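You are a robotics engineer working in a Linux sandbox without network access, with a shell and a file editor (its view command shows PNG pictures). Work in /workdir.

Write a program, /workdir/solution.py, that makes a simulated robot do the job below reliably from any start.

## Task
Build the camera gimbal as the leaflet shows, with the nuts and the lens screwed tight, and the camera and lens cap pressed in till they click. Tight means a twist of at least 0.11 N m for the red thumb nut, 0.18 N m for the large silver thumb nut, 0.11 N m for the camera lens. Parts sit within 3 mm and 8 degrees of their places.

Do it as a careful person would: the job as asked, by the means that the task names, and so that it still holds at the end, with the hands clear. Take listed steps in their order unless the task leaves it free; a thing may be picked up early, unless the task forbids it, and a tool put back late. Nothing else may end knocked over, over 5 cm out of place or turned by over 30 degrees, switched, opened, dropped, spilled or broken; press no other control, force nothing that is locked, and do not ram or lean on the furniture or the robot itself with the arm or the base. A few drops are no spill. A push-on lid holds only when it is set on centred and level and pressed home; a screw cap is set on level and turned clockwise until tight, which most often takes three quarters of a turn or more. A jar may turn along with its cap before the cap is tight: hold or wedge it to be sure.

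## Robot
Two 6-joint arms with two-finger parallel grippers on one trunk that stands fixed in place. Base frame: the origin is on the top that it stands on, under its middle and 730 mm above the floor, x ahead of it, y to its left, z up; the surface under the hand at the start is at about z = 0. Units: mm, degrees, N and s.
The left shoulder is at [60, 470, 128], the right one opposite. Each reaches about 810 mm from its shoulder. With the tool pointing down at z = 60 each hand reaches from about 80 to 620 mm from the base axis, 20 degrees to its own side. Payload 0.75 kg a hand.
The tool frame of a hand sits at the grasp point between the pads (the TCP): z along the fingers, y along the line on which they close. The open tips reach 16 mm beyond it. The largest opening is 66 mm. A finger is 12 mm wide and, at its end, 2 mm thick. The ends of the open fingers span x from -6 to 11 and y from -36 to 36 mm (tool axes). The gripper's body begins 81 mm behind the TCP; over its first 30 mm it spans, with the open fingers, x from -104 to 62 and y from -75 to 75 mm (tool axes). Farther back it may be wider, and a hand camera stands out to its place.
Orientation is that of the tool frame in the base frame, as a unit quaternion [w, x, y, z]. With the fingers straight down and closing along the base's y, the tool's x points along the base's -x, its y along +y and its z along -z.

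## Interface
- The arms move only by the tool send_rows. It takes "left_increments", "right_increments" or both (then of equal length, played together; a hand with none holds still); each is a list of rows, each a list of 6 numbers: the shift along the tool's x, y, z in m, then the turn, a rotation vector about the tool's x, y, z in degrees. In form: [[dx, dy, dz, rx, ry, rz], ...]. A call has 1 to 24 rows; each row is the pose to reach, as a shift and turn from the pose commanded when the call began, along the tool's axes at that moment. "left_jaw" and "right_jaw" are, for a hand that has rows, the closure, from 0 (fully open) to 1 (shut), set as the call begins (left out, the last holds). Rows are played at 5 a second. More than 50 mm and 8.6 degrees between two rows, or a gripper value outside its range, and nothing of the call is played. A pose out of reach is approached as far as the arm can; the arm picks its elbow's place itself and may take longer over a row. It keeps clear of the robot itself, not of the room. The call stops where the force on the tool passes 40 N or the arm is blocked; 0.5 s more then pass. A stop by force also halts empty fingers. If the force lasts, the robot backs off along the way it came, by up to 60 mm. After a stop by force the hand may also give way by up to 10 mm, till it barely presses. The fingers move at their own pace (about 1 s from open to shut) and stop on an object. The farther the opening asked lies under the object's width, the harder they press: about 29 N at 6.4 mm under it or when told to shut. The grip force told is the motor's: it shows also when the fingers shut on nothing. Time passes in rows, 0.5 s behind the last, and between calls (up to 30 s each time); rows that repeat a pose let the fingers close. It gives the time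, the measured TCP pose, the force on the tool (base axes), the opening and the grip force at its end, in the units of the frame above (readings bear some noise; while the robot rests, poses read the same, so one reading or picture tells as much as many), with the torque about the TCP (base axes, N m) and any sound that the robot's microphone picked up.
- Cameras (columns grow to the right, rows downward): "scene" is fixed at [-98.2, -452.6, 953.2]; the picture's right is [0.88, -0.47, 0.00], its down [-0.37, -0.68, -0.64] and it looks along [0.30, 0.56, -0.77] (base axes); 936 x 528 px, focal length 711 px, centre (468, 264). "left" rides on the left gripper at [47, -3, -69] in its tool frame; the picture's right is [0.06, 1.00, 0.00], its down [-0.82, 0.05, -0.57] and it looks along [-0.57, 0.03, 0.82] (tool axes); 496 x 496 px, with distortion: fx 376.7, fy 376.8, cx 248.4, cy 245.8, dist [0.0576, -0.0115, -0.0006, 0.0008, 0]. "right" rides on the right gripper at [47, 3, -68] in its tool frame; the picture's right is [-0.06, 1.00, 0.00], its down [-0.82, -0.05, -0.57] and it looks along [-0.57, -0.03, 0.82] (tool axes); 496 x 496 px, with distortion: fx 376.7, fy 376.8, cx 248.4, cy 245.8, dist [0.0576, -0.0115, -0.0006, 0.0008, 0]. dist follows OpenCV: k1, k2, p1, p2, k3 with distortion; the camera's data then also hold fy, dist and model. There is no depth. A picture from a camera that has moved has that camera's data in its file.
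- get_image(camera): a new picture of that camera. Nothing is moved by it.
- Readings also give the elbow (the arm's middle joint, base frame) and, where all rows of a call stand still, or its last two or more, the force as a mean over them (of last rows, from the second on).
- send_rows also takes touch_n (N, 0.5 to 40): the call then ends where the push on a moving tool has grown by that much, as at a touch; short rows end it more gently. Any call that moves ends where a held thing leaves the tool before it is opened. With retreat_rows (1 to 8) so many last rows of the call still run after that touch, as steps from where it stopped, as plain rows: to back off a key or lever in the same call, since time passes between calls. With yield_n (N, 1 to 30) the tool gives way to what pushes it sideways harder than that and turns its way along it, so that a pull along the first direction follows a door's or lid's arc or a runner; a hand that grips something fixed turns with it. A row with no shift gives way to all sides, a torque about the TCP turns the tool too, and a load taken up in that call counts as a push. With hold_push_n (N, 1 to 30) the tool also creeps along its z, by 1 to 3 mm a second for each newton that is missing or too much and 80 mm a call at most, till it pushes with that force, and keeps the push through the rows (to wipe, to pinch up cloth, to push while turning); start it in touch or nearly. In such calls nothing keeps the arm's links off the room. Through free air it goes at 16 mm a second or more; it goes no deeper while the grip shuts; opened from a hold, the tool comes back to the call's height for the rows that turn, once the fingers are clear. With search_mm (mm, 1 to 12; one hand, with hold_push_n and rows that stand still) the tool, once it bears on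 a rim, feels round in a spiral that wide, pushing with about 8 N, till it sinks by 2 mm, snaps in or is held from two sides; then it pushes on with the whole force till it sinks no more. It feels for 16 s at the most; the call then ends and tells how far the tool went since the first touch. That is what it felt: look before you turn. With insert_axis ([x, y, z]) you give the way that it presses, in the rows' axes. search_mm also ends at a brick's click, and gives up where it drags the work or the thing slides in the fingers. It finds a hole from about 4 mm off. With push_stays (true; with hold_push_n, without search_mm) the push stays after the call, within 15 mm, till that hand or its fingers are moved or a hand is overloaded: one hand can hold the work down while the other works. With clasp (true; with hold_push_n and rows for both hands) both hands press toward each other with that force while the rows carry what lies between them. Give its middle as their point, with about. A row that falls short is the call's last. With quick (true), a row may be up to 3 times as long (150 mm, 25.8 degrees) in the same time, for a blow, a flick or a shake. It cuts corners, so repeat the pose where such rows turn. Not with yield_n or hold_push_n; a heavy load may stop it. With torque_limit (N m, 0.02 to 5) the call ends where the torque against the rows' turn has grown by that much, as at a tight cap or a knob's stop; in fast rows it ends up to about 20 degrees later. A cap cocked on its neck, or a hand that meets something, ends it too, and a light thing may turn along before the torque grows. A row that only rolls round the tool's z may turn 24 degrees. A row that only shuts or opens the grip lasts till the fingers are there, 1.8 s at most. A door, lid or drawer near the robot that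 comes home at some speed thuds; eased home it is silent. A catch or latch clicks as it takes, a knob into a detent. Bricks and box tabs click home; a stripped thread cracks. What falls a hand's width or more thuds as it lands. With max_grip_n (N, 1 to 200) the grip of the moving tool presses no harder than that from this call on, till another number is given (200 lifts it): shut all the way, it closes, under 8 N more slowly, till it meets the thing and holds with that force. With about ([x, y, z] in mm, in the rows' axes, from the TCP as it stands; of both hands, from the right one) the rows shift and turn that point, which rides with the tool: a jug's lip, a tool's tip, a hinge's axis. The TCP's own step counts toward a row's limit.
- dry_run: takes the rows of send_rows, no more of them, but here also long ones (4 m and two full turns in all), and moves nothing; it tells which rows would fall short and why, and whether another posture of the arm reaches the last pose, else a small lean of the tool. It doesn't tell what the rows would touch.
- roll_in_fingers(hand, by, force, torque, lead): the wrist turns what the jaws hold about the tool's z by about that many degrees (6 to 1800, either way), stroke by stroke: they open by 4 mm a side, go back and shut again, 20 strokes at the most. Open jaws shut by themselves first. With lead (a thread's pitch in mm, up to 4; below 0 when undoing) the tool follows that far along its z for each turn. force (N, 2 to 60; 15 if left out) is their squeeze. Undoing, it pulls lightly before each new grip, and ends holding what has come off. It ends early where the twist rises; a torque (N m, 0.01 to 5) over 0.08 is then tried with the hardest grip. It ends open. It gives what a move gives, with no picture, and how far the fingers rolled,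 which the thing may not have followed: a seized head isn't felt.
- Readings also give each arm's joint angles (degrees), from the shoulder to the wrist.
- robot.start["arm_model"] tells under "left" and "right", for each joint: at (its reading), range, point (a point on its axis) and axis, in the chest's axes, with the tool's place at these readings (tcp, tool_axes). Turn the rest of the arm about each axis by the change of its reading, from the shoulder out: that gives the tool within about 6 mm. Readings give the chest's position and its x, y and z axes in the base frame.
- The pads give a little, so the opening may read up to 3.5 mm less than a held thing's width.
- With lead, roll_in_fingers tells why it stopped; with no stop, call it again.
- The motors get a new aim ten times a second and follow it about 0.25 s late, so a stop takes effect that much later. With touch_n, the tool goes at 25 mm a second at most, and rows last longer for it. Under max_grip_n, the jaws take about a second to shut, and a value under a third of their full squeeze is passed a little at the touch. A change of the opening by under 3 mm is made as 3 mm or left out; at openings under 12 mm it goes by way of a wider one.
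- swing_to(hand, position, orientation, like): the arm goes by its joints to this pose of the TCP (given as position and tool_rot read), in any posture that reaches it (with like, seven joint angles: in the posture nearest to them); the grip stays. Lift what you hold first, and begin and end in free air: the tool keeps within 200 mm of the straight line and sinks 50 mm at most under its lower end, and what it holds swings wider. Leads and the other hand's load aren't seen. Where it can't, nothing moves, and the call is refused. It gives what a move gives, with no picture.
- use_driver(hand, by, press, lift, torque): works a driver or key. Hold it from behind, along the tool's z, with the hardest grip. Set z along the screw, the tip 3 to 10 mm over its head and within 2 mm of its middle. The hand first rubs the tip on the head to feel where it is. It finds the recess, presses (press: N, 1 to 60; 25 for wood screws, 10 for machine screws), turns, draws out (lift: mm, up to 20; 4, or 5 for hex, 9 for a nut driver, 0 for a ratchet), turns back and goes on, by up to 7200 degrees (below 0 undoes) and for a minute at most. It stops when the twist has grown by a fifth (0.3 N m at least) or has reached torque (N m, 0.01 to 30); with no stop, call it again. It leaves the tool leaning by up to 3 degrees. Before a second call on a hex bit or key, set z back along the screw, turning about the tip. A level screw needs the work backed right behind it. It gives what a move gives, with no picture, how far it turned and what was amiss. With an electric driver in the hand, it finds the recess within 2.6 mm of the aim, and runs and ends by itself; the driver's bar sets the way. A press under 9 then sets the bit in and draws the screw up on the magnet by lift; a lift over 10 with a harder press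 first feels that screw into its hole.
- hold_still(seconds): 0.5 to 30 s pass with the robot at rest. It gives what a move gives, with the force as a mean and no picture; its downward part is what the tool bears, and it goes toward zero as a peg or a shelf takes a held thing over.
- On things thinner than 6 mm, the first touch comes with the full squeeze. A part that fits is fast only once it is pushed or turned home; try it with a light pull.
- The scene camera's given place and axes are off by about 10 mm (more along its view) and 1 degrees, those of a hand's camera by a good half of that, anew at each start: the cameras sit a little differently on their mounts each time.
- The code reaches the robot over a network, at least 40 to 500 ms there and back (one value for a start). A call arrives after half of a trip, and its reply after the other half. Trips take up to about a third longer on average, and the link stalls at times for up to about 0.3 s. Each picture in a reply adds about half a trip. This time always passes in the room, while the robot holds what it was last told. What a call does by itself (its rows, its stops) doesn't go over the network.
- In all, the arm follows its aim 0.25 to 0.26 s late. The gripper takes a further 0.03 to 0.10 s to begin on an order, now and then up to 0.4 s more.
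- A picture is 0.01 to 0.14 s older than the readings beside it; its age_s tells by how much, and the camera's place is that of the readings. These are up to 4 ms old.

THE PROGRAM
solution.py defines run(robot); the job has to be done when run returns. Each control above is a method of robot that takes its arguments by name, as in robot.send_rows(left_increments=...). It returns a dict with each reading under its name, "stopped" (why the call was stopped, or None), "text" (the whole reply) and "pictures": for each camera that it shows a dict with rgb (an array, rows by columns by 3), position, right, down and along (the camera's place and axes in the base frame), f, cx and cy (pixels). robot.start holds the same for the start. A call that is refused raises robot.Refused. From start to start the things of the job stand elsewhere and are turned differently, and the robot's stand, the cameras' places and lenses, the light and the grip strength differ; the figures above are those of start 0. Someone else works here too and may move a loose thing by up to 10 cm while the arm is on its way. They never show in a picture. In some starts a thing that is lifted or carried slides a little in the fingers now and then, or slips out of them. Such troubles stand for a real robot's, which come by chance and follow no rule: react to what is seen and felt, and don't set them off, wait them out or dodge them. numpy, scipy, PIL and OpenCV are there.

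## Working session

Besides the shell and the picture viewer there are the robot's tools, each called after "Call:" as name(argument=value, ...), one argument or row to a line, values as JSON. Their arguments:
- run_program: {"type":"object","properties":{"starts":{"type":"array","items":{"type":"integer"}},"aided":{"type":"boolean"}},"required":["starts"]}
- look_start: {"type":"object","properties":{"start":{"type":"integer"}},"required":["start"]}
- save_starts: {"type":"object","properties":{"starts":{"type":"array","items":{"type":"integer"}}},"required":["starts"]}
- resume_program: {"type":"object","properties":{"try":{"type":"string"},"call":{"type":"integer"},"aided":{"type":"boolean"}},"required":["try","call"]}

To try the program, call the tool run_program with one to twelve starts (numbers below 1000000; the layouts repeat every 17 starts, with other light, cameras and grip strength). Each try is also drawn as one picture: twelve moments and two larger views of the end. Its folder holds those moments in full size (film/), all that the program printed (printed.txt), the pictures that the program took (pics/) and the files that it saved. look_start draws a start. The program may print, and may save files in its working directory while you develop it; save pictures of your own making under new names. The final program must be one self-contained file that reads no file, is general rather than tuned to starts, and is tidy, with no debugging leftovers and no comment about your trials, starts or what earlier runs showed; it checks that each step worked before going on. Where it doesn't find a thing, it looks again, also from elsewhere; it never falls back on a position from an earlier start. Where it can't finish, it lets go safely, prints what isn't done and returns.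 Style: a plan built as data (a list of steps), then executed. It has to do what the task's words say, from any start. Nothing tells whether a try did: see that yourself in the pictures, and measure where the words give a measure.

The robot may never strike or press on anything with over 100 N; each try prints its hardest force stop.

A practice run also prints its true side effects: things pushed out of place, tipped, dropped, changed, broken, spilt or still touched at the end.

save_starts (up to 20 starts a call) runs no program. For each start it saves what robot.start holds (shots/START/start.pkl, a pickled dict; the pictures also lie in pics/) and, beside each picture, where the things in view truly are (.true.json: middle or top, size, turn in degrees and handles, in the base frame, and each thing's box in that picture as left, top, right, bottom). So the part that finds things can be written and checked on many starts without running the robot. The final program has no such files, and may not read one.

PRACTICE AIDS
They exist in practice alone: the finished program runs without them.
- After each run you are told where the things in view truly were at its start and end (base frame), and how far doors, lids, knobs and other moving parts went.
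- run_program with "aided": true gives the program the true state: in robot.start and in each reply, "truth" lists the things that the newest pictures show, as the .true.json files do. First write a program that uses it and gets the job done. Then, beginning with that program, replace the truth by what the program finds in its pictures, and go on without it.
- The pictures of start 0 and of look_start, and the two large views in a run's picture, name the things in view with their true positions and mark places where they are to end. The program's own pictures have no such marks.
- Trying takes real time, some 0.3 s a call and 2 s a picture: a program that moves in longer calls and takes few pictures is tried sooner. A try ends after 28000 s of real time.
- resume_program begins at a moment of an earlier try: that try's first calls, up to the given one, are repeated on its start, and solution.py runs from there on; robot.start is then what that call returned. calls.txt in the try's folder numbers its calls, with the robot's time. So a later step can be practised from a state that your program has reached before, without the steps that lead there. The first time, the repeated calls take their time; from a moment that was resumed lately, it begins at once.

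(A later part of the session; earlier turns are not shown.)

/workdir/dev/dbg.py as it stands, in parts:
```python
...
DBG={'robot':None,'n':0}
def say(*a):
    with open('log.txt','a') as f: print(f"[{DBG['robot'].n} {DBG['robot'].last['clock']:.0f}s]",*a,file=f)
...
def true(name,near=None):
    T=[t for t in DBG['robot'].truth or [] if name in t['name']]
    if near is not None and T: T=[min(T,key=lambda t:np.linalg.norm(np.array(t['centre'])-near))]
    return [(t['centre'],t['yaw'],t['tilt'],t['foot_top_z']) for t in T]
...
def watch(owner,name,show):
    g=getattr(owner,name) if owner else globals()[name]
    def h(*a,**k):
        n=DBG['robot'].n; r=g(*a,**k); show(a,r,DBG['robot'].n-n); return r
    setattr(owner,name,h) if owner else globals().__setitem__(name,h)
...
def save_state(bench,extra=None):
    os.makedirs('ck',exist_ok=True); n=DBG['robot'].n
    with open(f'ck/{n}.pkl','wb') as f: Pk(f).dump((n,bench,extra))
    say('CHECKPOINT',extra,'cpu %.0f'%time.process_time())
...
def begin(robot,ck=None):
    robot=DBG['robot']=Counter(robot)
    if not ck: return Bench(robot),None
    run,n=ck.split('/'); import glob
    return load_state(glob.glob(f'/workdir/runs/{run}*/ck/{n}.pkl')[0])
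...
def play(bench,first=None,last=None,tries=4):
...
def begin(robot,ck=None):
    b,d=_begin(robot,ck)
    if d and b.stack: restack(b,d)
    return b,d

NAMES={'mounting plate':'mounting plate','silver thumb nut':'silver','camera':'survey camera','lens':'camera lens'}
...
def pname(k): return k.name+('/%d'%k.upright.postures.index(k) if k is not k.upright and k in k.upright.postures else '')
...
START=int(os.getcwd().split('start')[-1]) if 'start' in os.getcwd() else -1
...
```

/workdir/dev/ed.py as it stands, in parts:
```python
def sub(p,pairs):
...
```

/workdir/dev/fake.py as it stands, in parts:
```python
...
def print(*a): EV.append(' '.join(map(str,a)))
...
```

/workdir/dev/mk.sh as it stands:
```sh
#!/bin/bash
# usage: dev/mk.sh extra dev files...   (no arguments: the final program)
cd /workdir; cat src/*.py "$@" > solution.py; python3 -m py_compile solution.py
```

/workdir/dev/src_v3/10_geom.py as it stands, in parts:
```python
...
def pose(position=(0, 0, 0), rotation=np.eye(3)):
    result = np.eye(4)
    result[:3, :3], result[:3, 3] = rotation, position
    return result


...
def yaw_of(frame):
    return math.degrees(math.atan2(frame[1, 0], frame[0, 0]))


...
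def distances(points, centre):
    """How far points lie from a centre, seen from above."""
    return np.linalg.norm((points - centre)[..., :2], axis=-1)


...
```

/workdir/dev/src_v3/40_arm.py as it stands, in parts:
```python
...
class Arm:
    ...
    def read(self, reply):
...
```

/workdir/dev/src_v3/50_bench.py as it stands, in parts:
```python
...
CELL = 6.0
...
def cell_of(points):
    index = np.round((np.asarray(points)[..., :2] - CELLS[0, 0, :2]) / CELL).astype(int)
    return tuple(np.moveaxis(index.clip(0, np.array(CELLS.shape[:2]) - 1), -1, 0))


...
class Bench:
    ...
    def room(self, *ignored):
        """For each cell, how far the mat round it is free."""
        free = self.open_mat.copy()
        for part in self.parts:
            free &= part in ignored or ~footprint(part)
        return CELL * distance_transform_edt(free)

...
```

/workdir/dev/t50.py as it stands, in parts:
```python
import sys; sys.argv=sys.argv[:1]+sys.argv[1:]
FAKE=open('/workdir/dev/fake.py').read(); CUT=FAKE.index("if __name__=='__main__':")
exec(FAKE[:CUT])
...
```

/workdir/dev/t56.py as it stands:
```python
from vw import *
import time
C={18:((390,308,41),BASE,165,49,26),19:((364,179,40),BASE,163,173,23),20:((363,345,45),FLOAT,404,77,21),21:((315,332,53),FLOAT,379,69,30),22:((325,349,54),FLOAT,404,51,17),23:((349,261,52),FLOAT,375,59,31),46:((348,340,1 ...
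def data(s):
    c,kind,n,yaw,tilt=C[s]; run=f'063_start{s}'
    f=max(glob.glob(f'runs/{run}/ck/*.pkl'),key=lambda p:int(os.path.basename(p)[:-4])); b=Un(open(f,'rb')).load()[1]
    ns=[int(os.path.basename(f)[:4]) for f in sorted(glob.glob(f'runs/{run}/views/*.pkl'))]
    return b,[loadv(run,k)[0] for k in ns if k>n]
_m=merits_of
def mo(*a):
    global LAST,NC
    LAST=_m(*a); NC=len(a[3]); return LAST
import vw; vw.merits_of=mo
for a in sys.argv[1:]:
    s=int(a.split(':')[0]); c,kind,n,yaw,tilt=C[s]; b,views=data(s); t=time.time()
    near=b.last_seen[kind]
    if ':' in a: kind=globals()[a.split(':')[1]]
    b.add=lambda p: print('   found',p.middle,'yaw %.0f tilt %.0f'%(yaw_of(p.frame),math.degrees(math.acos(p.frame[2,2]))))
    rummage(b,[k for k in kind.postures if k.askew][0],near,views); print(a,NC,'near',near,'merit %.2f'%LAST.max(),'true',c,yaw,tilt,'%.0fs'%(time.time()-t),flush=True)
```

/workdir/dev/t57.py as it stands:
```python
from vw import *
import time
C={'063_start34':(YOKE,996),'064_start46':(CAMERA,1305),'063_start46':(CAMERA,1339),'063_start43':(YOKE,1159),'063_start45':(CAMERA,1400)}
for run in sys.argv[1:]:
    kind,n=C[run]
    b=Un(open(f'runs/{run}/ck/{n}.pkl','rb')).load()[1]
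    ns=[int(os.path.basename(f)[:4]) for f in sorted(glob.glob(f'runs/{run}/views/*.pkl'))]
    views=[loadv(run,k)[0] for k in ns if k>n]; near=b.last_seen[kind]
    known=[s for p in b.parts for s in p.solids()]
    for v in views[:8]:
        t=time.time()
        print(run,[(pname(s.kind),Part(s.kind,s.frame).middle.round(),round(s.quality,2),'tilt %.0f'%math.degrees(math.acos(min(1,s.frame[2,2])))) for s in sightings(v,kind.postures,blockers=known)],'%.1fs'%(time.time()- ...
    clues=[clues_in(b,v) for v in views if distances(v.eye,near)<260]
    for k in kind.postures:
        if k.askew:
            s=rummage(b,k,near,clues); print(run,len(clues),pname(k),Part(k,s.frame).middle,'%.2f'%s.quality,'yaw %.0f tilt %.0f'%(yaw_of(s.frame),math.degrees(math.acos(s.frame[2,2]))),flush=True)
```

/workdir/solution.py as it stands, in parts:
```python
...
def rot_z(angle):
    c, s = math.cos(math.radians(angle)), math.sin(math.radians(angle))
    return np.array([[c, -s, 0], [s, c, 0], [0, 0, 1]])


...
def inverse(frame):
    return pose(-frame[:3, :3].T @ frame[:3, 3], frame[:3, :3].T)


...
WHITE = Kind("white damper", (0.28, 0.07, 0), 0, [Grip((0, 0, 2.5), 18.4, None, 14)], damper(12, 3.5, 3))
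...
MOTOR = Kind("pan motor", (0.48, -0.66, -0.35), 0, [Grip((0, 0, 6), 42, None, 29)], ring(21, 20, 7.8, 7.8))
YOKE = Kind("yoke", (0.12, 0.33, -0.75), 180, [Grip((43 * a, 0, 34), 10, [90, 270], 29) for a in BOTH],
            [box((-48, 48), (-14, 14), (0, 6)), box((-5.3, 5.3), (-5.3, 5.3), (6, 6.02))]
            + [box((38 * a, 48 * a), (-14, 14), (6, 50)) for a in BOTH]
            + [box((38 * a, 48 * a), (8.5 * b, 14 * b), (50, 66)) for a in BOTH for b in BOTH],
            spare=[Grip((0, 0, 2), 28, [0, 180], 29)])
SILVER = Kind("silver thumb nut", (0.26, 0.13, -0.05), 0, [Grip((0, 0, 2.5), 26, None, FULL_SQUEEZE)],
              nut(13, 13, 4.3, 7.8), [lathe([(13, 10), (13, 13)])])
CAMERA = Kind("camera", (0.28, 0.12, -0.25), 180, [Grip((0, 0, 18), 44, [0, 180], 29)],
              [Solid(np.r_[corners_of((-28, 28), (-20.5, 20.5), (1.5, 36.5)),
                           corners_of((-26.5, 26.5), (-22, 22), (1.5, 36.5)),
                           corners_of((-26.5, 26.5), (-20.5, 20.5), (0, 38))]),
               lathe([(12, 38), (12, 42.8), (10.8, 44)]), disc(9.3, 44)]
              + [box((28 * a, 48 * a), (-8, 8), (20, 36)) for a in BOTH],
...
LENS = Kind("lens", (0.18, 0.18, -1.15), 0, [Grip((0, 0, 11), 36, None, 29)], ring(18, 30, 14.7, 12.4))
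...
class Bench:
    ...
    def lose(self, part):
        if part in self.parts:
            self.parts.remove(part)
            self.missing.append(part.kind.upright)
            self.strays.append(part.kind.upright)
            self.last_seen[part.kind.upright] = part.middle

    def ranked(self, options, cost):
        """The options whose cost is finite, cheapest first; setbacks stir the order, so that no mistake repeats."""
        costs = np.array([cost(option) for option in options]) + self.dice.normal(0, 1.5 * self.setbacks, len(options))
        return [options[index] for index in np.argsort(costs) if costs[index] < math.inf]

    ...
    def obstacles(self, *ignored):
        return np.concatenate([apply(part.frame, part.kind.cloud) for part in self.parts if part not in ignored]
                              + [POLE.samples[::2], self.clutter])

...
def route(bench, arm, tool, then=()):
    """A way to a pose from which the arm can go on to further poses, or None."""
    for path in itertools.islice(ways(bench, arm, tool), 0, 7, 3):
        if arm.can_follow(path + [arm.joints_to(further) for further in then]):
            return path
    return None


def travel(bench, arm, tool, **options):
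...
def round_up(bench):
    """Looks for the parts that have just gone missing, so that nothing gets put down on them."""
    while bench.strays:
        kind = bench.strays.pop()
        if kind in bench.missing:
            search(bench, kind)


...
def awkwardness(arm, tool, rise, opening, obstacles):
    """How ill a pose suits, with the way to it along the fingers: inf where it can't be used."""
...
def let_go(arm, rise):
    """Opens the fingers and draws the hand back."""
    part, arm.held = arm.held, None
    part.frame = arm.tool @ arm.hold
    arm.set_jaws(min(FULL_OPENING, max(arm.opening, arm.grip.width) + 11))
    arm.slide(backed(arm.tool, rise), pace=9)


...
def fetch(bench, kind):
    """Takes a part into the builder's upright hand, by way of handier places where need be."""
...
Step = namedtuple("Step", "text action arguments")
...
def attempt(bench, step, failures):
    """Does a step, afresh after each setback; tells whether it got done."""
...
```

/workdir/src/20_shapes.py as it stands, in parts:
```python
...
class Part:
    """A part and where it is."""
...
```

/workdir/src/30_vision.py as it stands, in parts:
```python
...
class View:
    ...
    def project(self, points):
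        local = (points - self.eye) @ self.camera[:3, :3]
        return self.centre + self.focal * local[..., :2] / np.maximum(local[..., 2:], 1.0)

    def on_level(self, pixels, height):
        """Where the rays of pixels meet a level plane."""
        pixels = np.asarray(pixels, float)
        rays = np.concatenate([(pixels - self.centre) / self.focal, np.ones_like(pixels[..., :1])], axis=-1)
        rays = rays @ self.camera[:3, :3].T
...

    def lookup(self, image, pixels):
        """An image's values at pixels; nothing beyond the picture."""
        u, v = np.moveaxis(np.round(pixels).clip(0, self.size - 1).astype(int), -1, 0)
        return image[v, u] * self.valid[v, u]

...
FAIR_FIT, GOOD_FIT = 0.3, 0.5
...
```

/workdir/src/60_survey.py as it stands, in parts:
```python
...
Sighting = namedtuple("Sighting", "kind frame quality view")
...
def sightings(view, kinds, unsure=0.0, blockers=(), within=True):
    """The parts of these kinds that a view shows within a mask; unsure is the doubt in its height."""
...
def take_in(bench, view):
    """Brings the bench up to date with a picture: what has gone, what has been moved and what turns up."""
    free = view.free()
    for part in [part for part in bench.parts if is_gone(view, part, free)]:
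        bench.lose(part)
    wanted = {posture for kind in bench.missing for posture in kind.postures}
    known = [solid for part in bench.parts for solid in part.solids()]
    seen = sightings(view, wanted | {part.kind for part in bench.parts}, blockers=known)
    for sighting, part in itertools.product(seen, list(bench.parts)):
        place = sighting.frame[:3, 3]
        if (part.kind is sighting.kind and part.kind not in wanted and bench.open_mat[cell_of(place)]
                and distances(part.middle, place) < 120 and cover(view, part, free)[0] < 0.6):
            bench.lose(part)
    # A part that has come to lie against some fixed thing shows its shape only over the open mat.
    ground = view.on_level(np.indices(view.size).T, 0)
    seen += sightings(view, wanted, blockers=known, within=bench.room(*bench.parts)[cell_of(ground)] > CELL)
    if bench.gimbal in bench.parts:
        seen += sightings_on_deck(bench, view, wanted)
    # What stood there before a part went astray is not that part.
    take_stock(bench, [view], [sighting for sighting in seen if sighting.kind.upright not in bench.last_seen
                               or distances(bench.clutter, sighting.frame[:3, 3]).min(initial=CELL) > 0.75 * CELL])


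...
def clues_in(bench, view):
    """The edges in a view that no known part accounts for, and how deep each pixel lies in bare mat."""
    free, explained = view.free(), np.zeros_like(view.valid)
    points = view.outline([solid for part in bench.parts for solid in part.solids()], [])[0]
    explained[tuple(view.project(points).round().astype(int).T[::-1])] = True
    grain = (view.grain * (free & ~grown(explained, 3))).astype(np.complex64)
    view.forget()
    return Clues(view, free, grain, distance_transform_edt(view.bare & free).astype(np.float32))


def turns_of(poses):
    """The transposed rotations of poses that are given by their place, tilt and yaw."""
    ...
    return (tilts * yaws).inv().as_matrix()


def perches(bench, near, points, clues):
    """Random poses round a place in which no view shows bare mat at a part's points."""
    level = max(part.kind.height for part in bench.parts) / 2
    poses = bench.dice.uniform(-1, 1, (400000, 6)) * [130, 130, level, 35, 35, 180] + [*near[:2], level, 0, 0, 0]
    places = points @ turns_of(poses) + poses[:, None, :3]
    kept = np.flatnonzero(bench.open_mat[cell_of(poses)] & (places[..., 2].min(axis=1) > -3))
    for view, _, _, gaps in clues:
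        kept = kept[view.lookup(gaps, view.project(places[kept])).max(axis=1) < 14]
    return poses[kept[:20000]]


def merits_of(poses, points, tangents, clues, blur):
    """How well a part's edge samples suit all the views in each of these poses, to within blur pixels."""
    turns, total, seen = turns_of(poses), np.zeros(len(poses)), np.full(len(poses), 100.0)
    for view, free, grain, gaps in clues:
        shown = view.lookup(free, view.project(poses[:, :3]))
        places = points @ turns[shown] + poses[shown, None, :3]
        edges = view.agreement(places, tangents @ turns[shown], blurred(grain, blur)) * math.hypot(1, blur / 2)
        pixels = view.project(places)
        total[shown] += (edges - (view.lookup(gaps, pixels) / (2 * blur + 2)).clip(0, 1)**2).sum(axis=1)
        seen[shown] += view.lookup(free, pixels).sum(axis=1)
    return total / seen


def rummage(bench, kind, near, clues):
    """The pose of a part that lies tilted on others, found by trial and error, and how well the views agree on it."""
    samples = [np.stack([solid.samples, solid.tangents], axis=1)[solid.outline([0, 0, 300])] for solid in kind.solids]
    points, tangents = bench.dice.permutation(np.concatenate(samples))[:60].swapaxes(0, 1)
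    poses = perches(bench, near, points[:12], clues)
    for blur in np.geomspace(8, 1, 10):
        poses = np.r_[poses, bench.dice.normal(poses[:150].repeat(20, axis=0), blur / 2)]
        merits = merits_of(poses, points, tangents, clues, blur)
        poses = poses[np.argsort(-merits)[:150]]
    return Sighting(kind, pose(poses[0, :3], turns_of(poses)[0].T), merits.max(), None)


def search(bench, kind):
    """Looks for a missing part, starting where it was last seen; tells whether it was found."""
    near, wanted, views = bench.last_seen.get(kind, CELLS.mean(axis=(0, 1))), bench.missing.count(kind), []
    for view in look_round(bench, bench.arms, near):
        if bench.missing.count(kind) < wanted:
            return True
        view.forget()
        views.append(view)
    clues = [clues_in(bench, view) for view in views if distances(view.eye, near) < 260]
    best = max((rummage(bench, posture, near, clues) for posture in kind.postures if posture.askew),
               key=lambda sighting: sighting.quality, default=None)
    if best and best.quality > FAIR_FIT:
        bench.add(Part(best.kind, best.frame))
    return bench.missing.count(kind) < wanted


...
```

View /workdir/view/a.png

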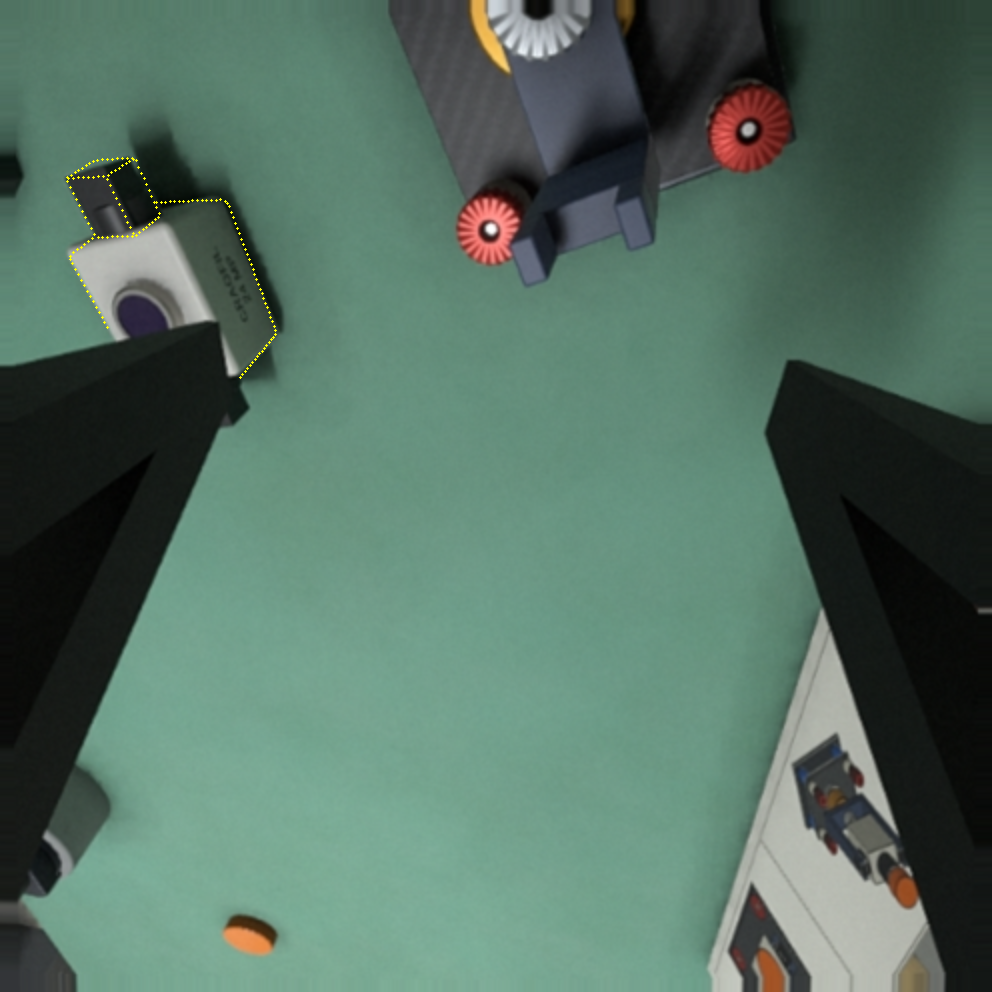

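```bash
cd /workdir && cat > /tmp/ed4.py <<'EOF'
import sys,re; sys.path.insert(0,'/workdir/dev')
from ed import sub
p='/workdir/src/60_survey.py'
sub(p,[
('''    wanted = {posture for kind in bench.missing for posture in kind.postures}
''','''    # A part is taken to be both toppled and tilted only once the simpler postures have led nowhere.
    wanted = {posture for kind in bench.missing for posture in kind.postures
              if posture.settled in (posture, kind) or bench.setbacks > 1}
''')])
s=open(p).read()
a=s.index('def perches'); b=s.index('def merits_of')
s=s[:a]+'''def plausible(bench, poses, points, clues):
    """Those poses that lie over the open mat and in which no view shows the mat at a part's points."""
    places = points @ turns_of(poses) + poses[:, None, :3]
    kept = np.flatnonzero(bench.open_mat[cell_of(poses)] & (places[..., 2].min(axis=1) > -5))
    for view, _, _, gaps in clues:
        kept = kept[view.lookup(gaps, view.project(places[kept])).max(axis=1) < 14]
    return poses[kept]


'''+s[b:]
a=s.index('    poses = perches('); b=s.index('def search(')
s=s[:a]+'''    top = max(part.kind.height for part in bench.parts)
    bounds = np.r_[near[:2] - 130, 0, -35, -35, -200], np.r_[near[:2] + 130, top, 35, 35, 200]
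    poses = bench.dice.uniform(*bounds, (400000, 6))
    for blur in np.geomspace(8, 1, 10):
        poses = plausible(bench, poses, points[:12], clues)[:20000]
        merits = merits_of(poses, points, tangents, clues, blur)
        best = poses[np.argsort(-merits)[:150]]
        poses = np.r_[best, bench.dice.normal(best.repeat(20, axis=0), blur / 2).clip(*bounds)]
    return Sighting(kind, pose(poses[0, :3], turns_of(poses)[0].T), merits.max(), None)


'''+s[b:]
s=s.replace("if best and best.quality > FAIR_FIT:","if best and best.quality > 0.8 * FAIR_FIT:")
open(p,'w').write(s)
t=open('/workdir/dev/t56.py').read()
t=t[:t.index('_m=merits_of')]+'''for a in sys.argv[1:]:
    s=int(a.split(':')[0]); c,kind,n,yaw,tilt=C[s]; b,views=data(s); t=time.time(); near=b.last_seen[kind]
    if ':' in a: kind=globals()[a.split(':')[1]]
    clues=[clues_in(b,v) for v in views if distances(v.eye,near)<260]
    for k in kind.postures:
        if k.askew:
            s=rummage(b,k,near,clues); print(a,len(clues),pname(k),Part(k,s.frame).middle,'%.2f'%s.quality,'yaw %.0f tilt %.0f'%(yaw_of(s.frame),math.degrees(math.acos(s.frame[2,2]))),'true',c,yaw,tilt,'%.0fs'%(time.time()-t),flush=True)
'''
open('/workdir/dev/t56.py','w').write(t)
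t=open('/workdir/dev/t57.py').read().replace('views[:8]','views[:0]'); open('/workdir/dev/t57.py','w').write(t)
EOF
python3 /tmp/ed4.py; awk 'length>120' src/*.py
((python3 dev/t57.py 063_start34; python3 dev/t56.py 18 19 20 21 18:YOKE 20:MOTOR) > /tmp/a.txt 2>&1 & (python3 dev/t57.py 064_start46; python3 dev/t56.py 22 23 46 46:CAP 19:CAMERA) > /tmp/b.txt 2>&1; wait); cat /tmp/a.txt /tmp/b.txt
```

```text
063_start34 28 yoke/1 [196.84 235.72  33.14] 0.07 yaw 11 tilt 8
063_start34 28 yoke/3 [192.79 252.58  30.59] 0.29 yaw 103 tilt 18
18 29 mounting plate/1 [386.76 307.1   40.58] 0.43 yaw 49 tilt 26 true (390, 308, 41) 49 26 13s
19 27 mounting plate/1 [361.88 179.21  38.94] 0.41 yaw -7 tilt 24 true (364, 179, 40) 173 23 12s
20 28 floating plate/1 [363.44 342.29  43.24] 0.39 yaw -103 tilt 21 true (363, 345, 45) 77 21 12s
21 26 floating plate/1 [316.43 330.2   52.62] 0.39 yaw 69 tilt 30 true (315, 332, 53) 69 30 10s
18:YOKE 29 yoke/1 [505.49 239.33  28.76] 0.16 yaw -92 tilt 30 true (390, 308, 41) 49 26 10s
18:YOKE 29 yoke/3 [421.12 295.49  21.8 ] 0.12 yaw 139 tilt 26 true (390, 308, 41) 49 26 21s
20:MOTOR 28 pan motor/1 [346.11 393.95  29.07] 0.16 yaw 115 tilt 36 true (363, 345, 45) 77 21 18s
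064_start46 26 camera/1 [510.99 264.35 126.2 ] 0.37 yaw 169 tilt 35
064_start46 26 camera/3 [305.01 391.05  27.56] 0.41 yaw 98 tilt 13
22 28 floating plate/1 [327.36 345.05  53.82] 0.39 yaw 50 tilt 17 true (325, 349, 54) 51 17 12s
23 31 floating plate/1 [339.65 264.28  50.87] 0.38 yaw -120 tilt 31 true (349, 261, 52) 59 31 12s
46 29 camera/1 [355.06 341.95 133.46] 0.46 yaw 163 tilt 0 true (348, 340, 134) -17 0 14s
46 29 camera/3 [345.79 343.99 115.83] 0.09 yaw -125 tilt 30 true (348, 340, 134) -17 0 24s
46:CAP 29 lens cap/1 [346.78 338.8  108.92] 0.10 yaw -77 tilt 17 true (348, 340, 134) -17 0 15s
19:CAMERA 27 camera/1 [482.7  100.26  16.53] 0.17 yaw 109 tilt 41 true (364, 179, 40) 173 23 11s
19:CAMERA 27 camera/3 [327.59 214.92  21.69] 0.12 yaw 159 tilt 39 true (364, 179, 40) 173 23 22s
```

```bash
cd /workdir && cat > /tmp/ed5.py <<'EOF'
import sys,re; sys.path.insert(0,'/workdir/dev')
from ed import sub
sub('/workdir/src/60_survey.py',[
('''    """The edges in a view that no known part accounts for, and how deep each pixel lies in bare mat."""
    free, explained = view.free(), np.zeros_like(view.valid)
''','''    """The edges over the open mat that no known part accounts for, and how deep each pixel lies in bare mat."""
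    free, explained = view.free() & bench.open_mat[cell_of(view.ground())], np.zeros_like(view.valid)
'''),
('''    ground = view.on_level(np.indices(view.size).T, 0)
    seen += sightings(view, wanted, blockers=known, within=bench.room(*bench.parts)[cell_of(ground)] > CELL)
''','''    seen += sightings(view, wanted, blockers=known, within=bench.room(*bench.parts)[cell_of(view.ground())] > CELL)
''')])
sub('/workdir/src/30_vision.py',[
('''    def lookup(self, image, pixels):
''','''    def ground(self):
        """Where the ray of each pixel meets the table."""
        return self.on_level(np.indices(self.size).T, 0)

    def lookup(self, image, pixels):
''')])
EOF
python3 /tmp/ed5.py; awk 'length>120' src/*.py
((python3 dev/t57.py 063_start34; python3 dev/t56.py 18 19 20 21 18:YOKE ) > /tmp/a.txt 2>&1 & (python3 dev/t57.py 064_start46; python3 dev/t56.py 22 23 46 19:CAMERA) > /tmp/b.txt 2>&1; wait); cat /tmp/a.txt /tmp/b.txt
```

```text
063_start34 28 yoke/1 [196.84 235.72  33.14] 0.07 yaw 11 tilt 8
063_start34 28 yoke/3 [192.79 252.58  30.59] 0.29 yaw 103 tilt 18
18 29 mounting plate/1 [387.23 306.92  40.3 ] 0.43 yaw 49 tilt 25 true (390, 308, 41) 49 26 13s
19 27 mounting plate/1 [361.98 178.98  38.52] 0.41 yaw -7 tilt 24 true (364, 179, 40) 173 23 13s
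20 28 floating plate/1 [363.44 342.29  43.24] 0.39 yaw -103 tilt 21 true (363, 345, 45) 77 21 13s
21 26 floating plate/1 [316.43 330.2   52.62] 0.39 yaw 69 tilt 30 true (315, 332, 53) 69 30 12s
18:YOKE 29 yoke/1 [507.22 240.75  27.26] 0.18 yaw -90 tilt 34 true (390, 308, 41) 49 26 11s
18:YOKE 29 yoke/3 [421.56 295.22  21.46] 0.12 yaw 141 tilt 27 true (390, 308, 41) 49 26 23s
064_start46 26 camera/1 [304.16 386.54  31.38] 0.28 yaw 9 tilt 18
064_start46 26 camera/3 [305.28 391.14  27.54] 0.41 yaw 99 tilt 13
22 28 floating plate/1 [327.36 345.05  53.82] 0.39 yaw 50 tilt 17 true (325, 349, 54) 51 17 11s
23 31 floating plate/1 [339.65 264.28  50.87] 0.38 yaw -120 tilt 31 true (349, 261, 52) 59 31 13s
46 29 camera/1 [355.17 342.17 133.67] 0.46 yaw 163 tilt 1 true (348, 340, 134) -17 0 14s
46 29 camera/3 [345.79 343.99 115.83] 0.09 yaw -125 tilt 30 true (348, 340, 134) -17 0 24s
19:CAMERA 27 camera/1 [356.15 202.85  39.64] 0.09 yaw 131 tilt 38 true (364, 179, 40) 173 23 14s
19:CAMERA 27 camera/3 [327.72 214.91  22.  ] 0.12 yaw 158 tilt 38 true (364, 179, 40) 173 23 25s
```

```bash
cd /workdir && cat > dev/e34.py <<'EOF'
DROPS={25:('tighten the red thumb nut 4',MOTOR,(20,5)),27:('tighten the red thumb nut 4',MOTOR,(-36,22)),28:('tighten the red thumb nut 4',MOTOR,(10,-25)),
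 34:('put on the pan motor',YOKE,(20,22)),43:('put on the pan motor',YOKE,(-45,5)),29:('put on the pan motor',YOKE,(5,-30)),
 45:('tighten the silver thumb nut',CAMERA,(15,22)),46:('tighten the silver thumb nut',CAMERA,(-40,12)),30:('tighten the silver thumb nut',CAMERA,(50,-35)),
 31:('press the camera home',LENS,(15,22)),32:('put on the yoke',SILVER,(18,10)),33:('put on the floating plate',WHITE,(20,-10))}
ENDS={MOTOR:'put on the pan motor',YOKE:'put on the yoke',CAMERA:'put on the camera',LENS:'put on the lens',SILVER:'put on the silver thumb nut',WHITE:'put on the white damper 4'}
watch(None,'rummage',lambda a,r,n:say(' rummage',pname(r.kind),Part(r.kind,r.frame).middle,r.quality,true(NAMES.get(a[1].name,a[1].name))))
def drop(bench,kind,at):
    arm=bench.builder; under=bench.gimbal
    fetch(bench,kind); part=arm.held
    F=[under.frame@pose((*at,under.kind.height+22),rot_z(y+17)) for y in range(0,360,30)]
    obs=bench.obstacles(part)
    for f in bench.ranked(F,lambda f:awkwardness(arm,f@inverse(arm.hold),40,60,obs)):
        if route(bench,arm,f@inverse(arm.hold)): break
    travel(bench,arm,f@inverse(arm.hold)); let_go(arm,50); bench.lose(part)
def run(robot):
    bench,done=begin(robot,None); DBG['bench']=bench
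    after,kind,at=DROPS[START]; play(bench,None,after,8)
    if not attempt(bench,Step('drop',drop,[kind,at]),(Setback,)): return
    save_state(bench,after); print('DROPPED at',DBG['robot'].n)
    bench.setbacks=1
    try: round_up(bench)
    except Setback as e: print(e)
    print('missing',[k.name for k in bench.missing],true(NAMES.get(kind.name,kind.name)))
    save_state(bench,after)
    if not bench.missing: play(bench,after,ENDS[kind],6); print('END')
EOF
dev/mk.sh dev/dbg.py dev/e34.py; python3 -c "import ast;ast.parse(open('solution.py').read())"
```

```text
(no output)
```

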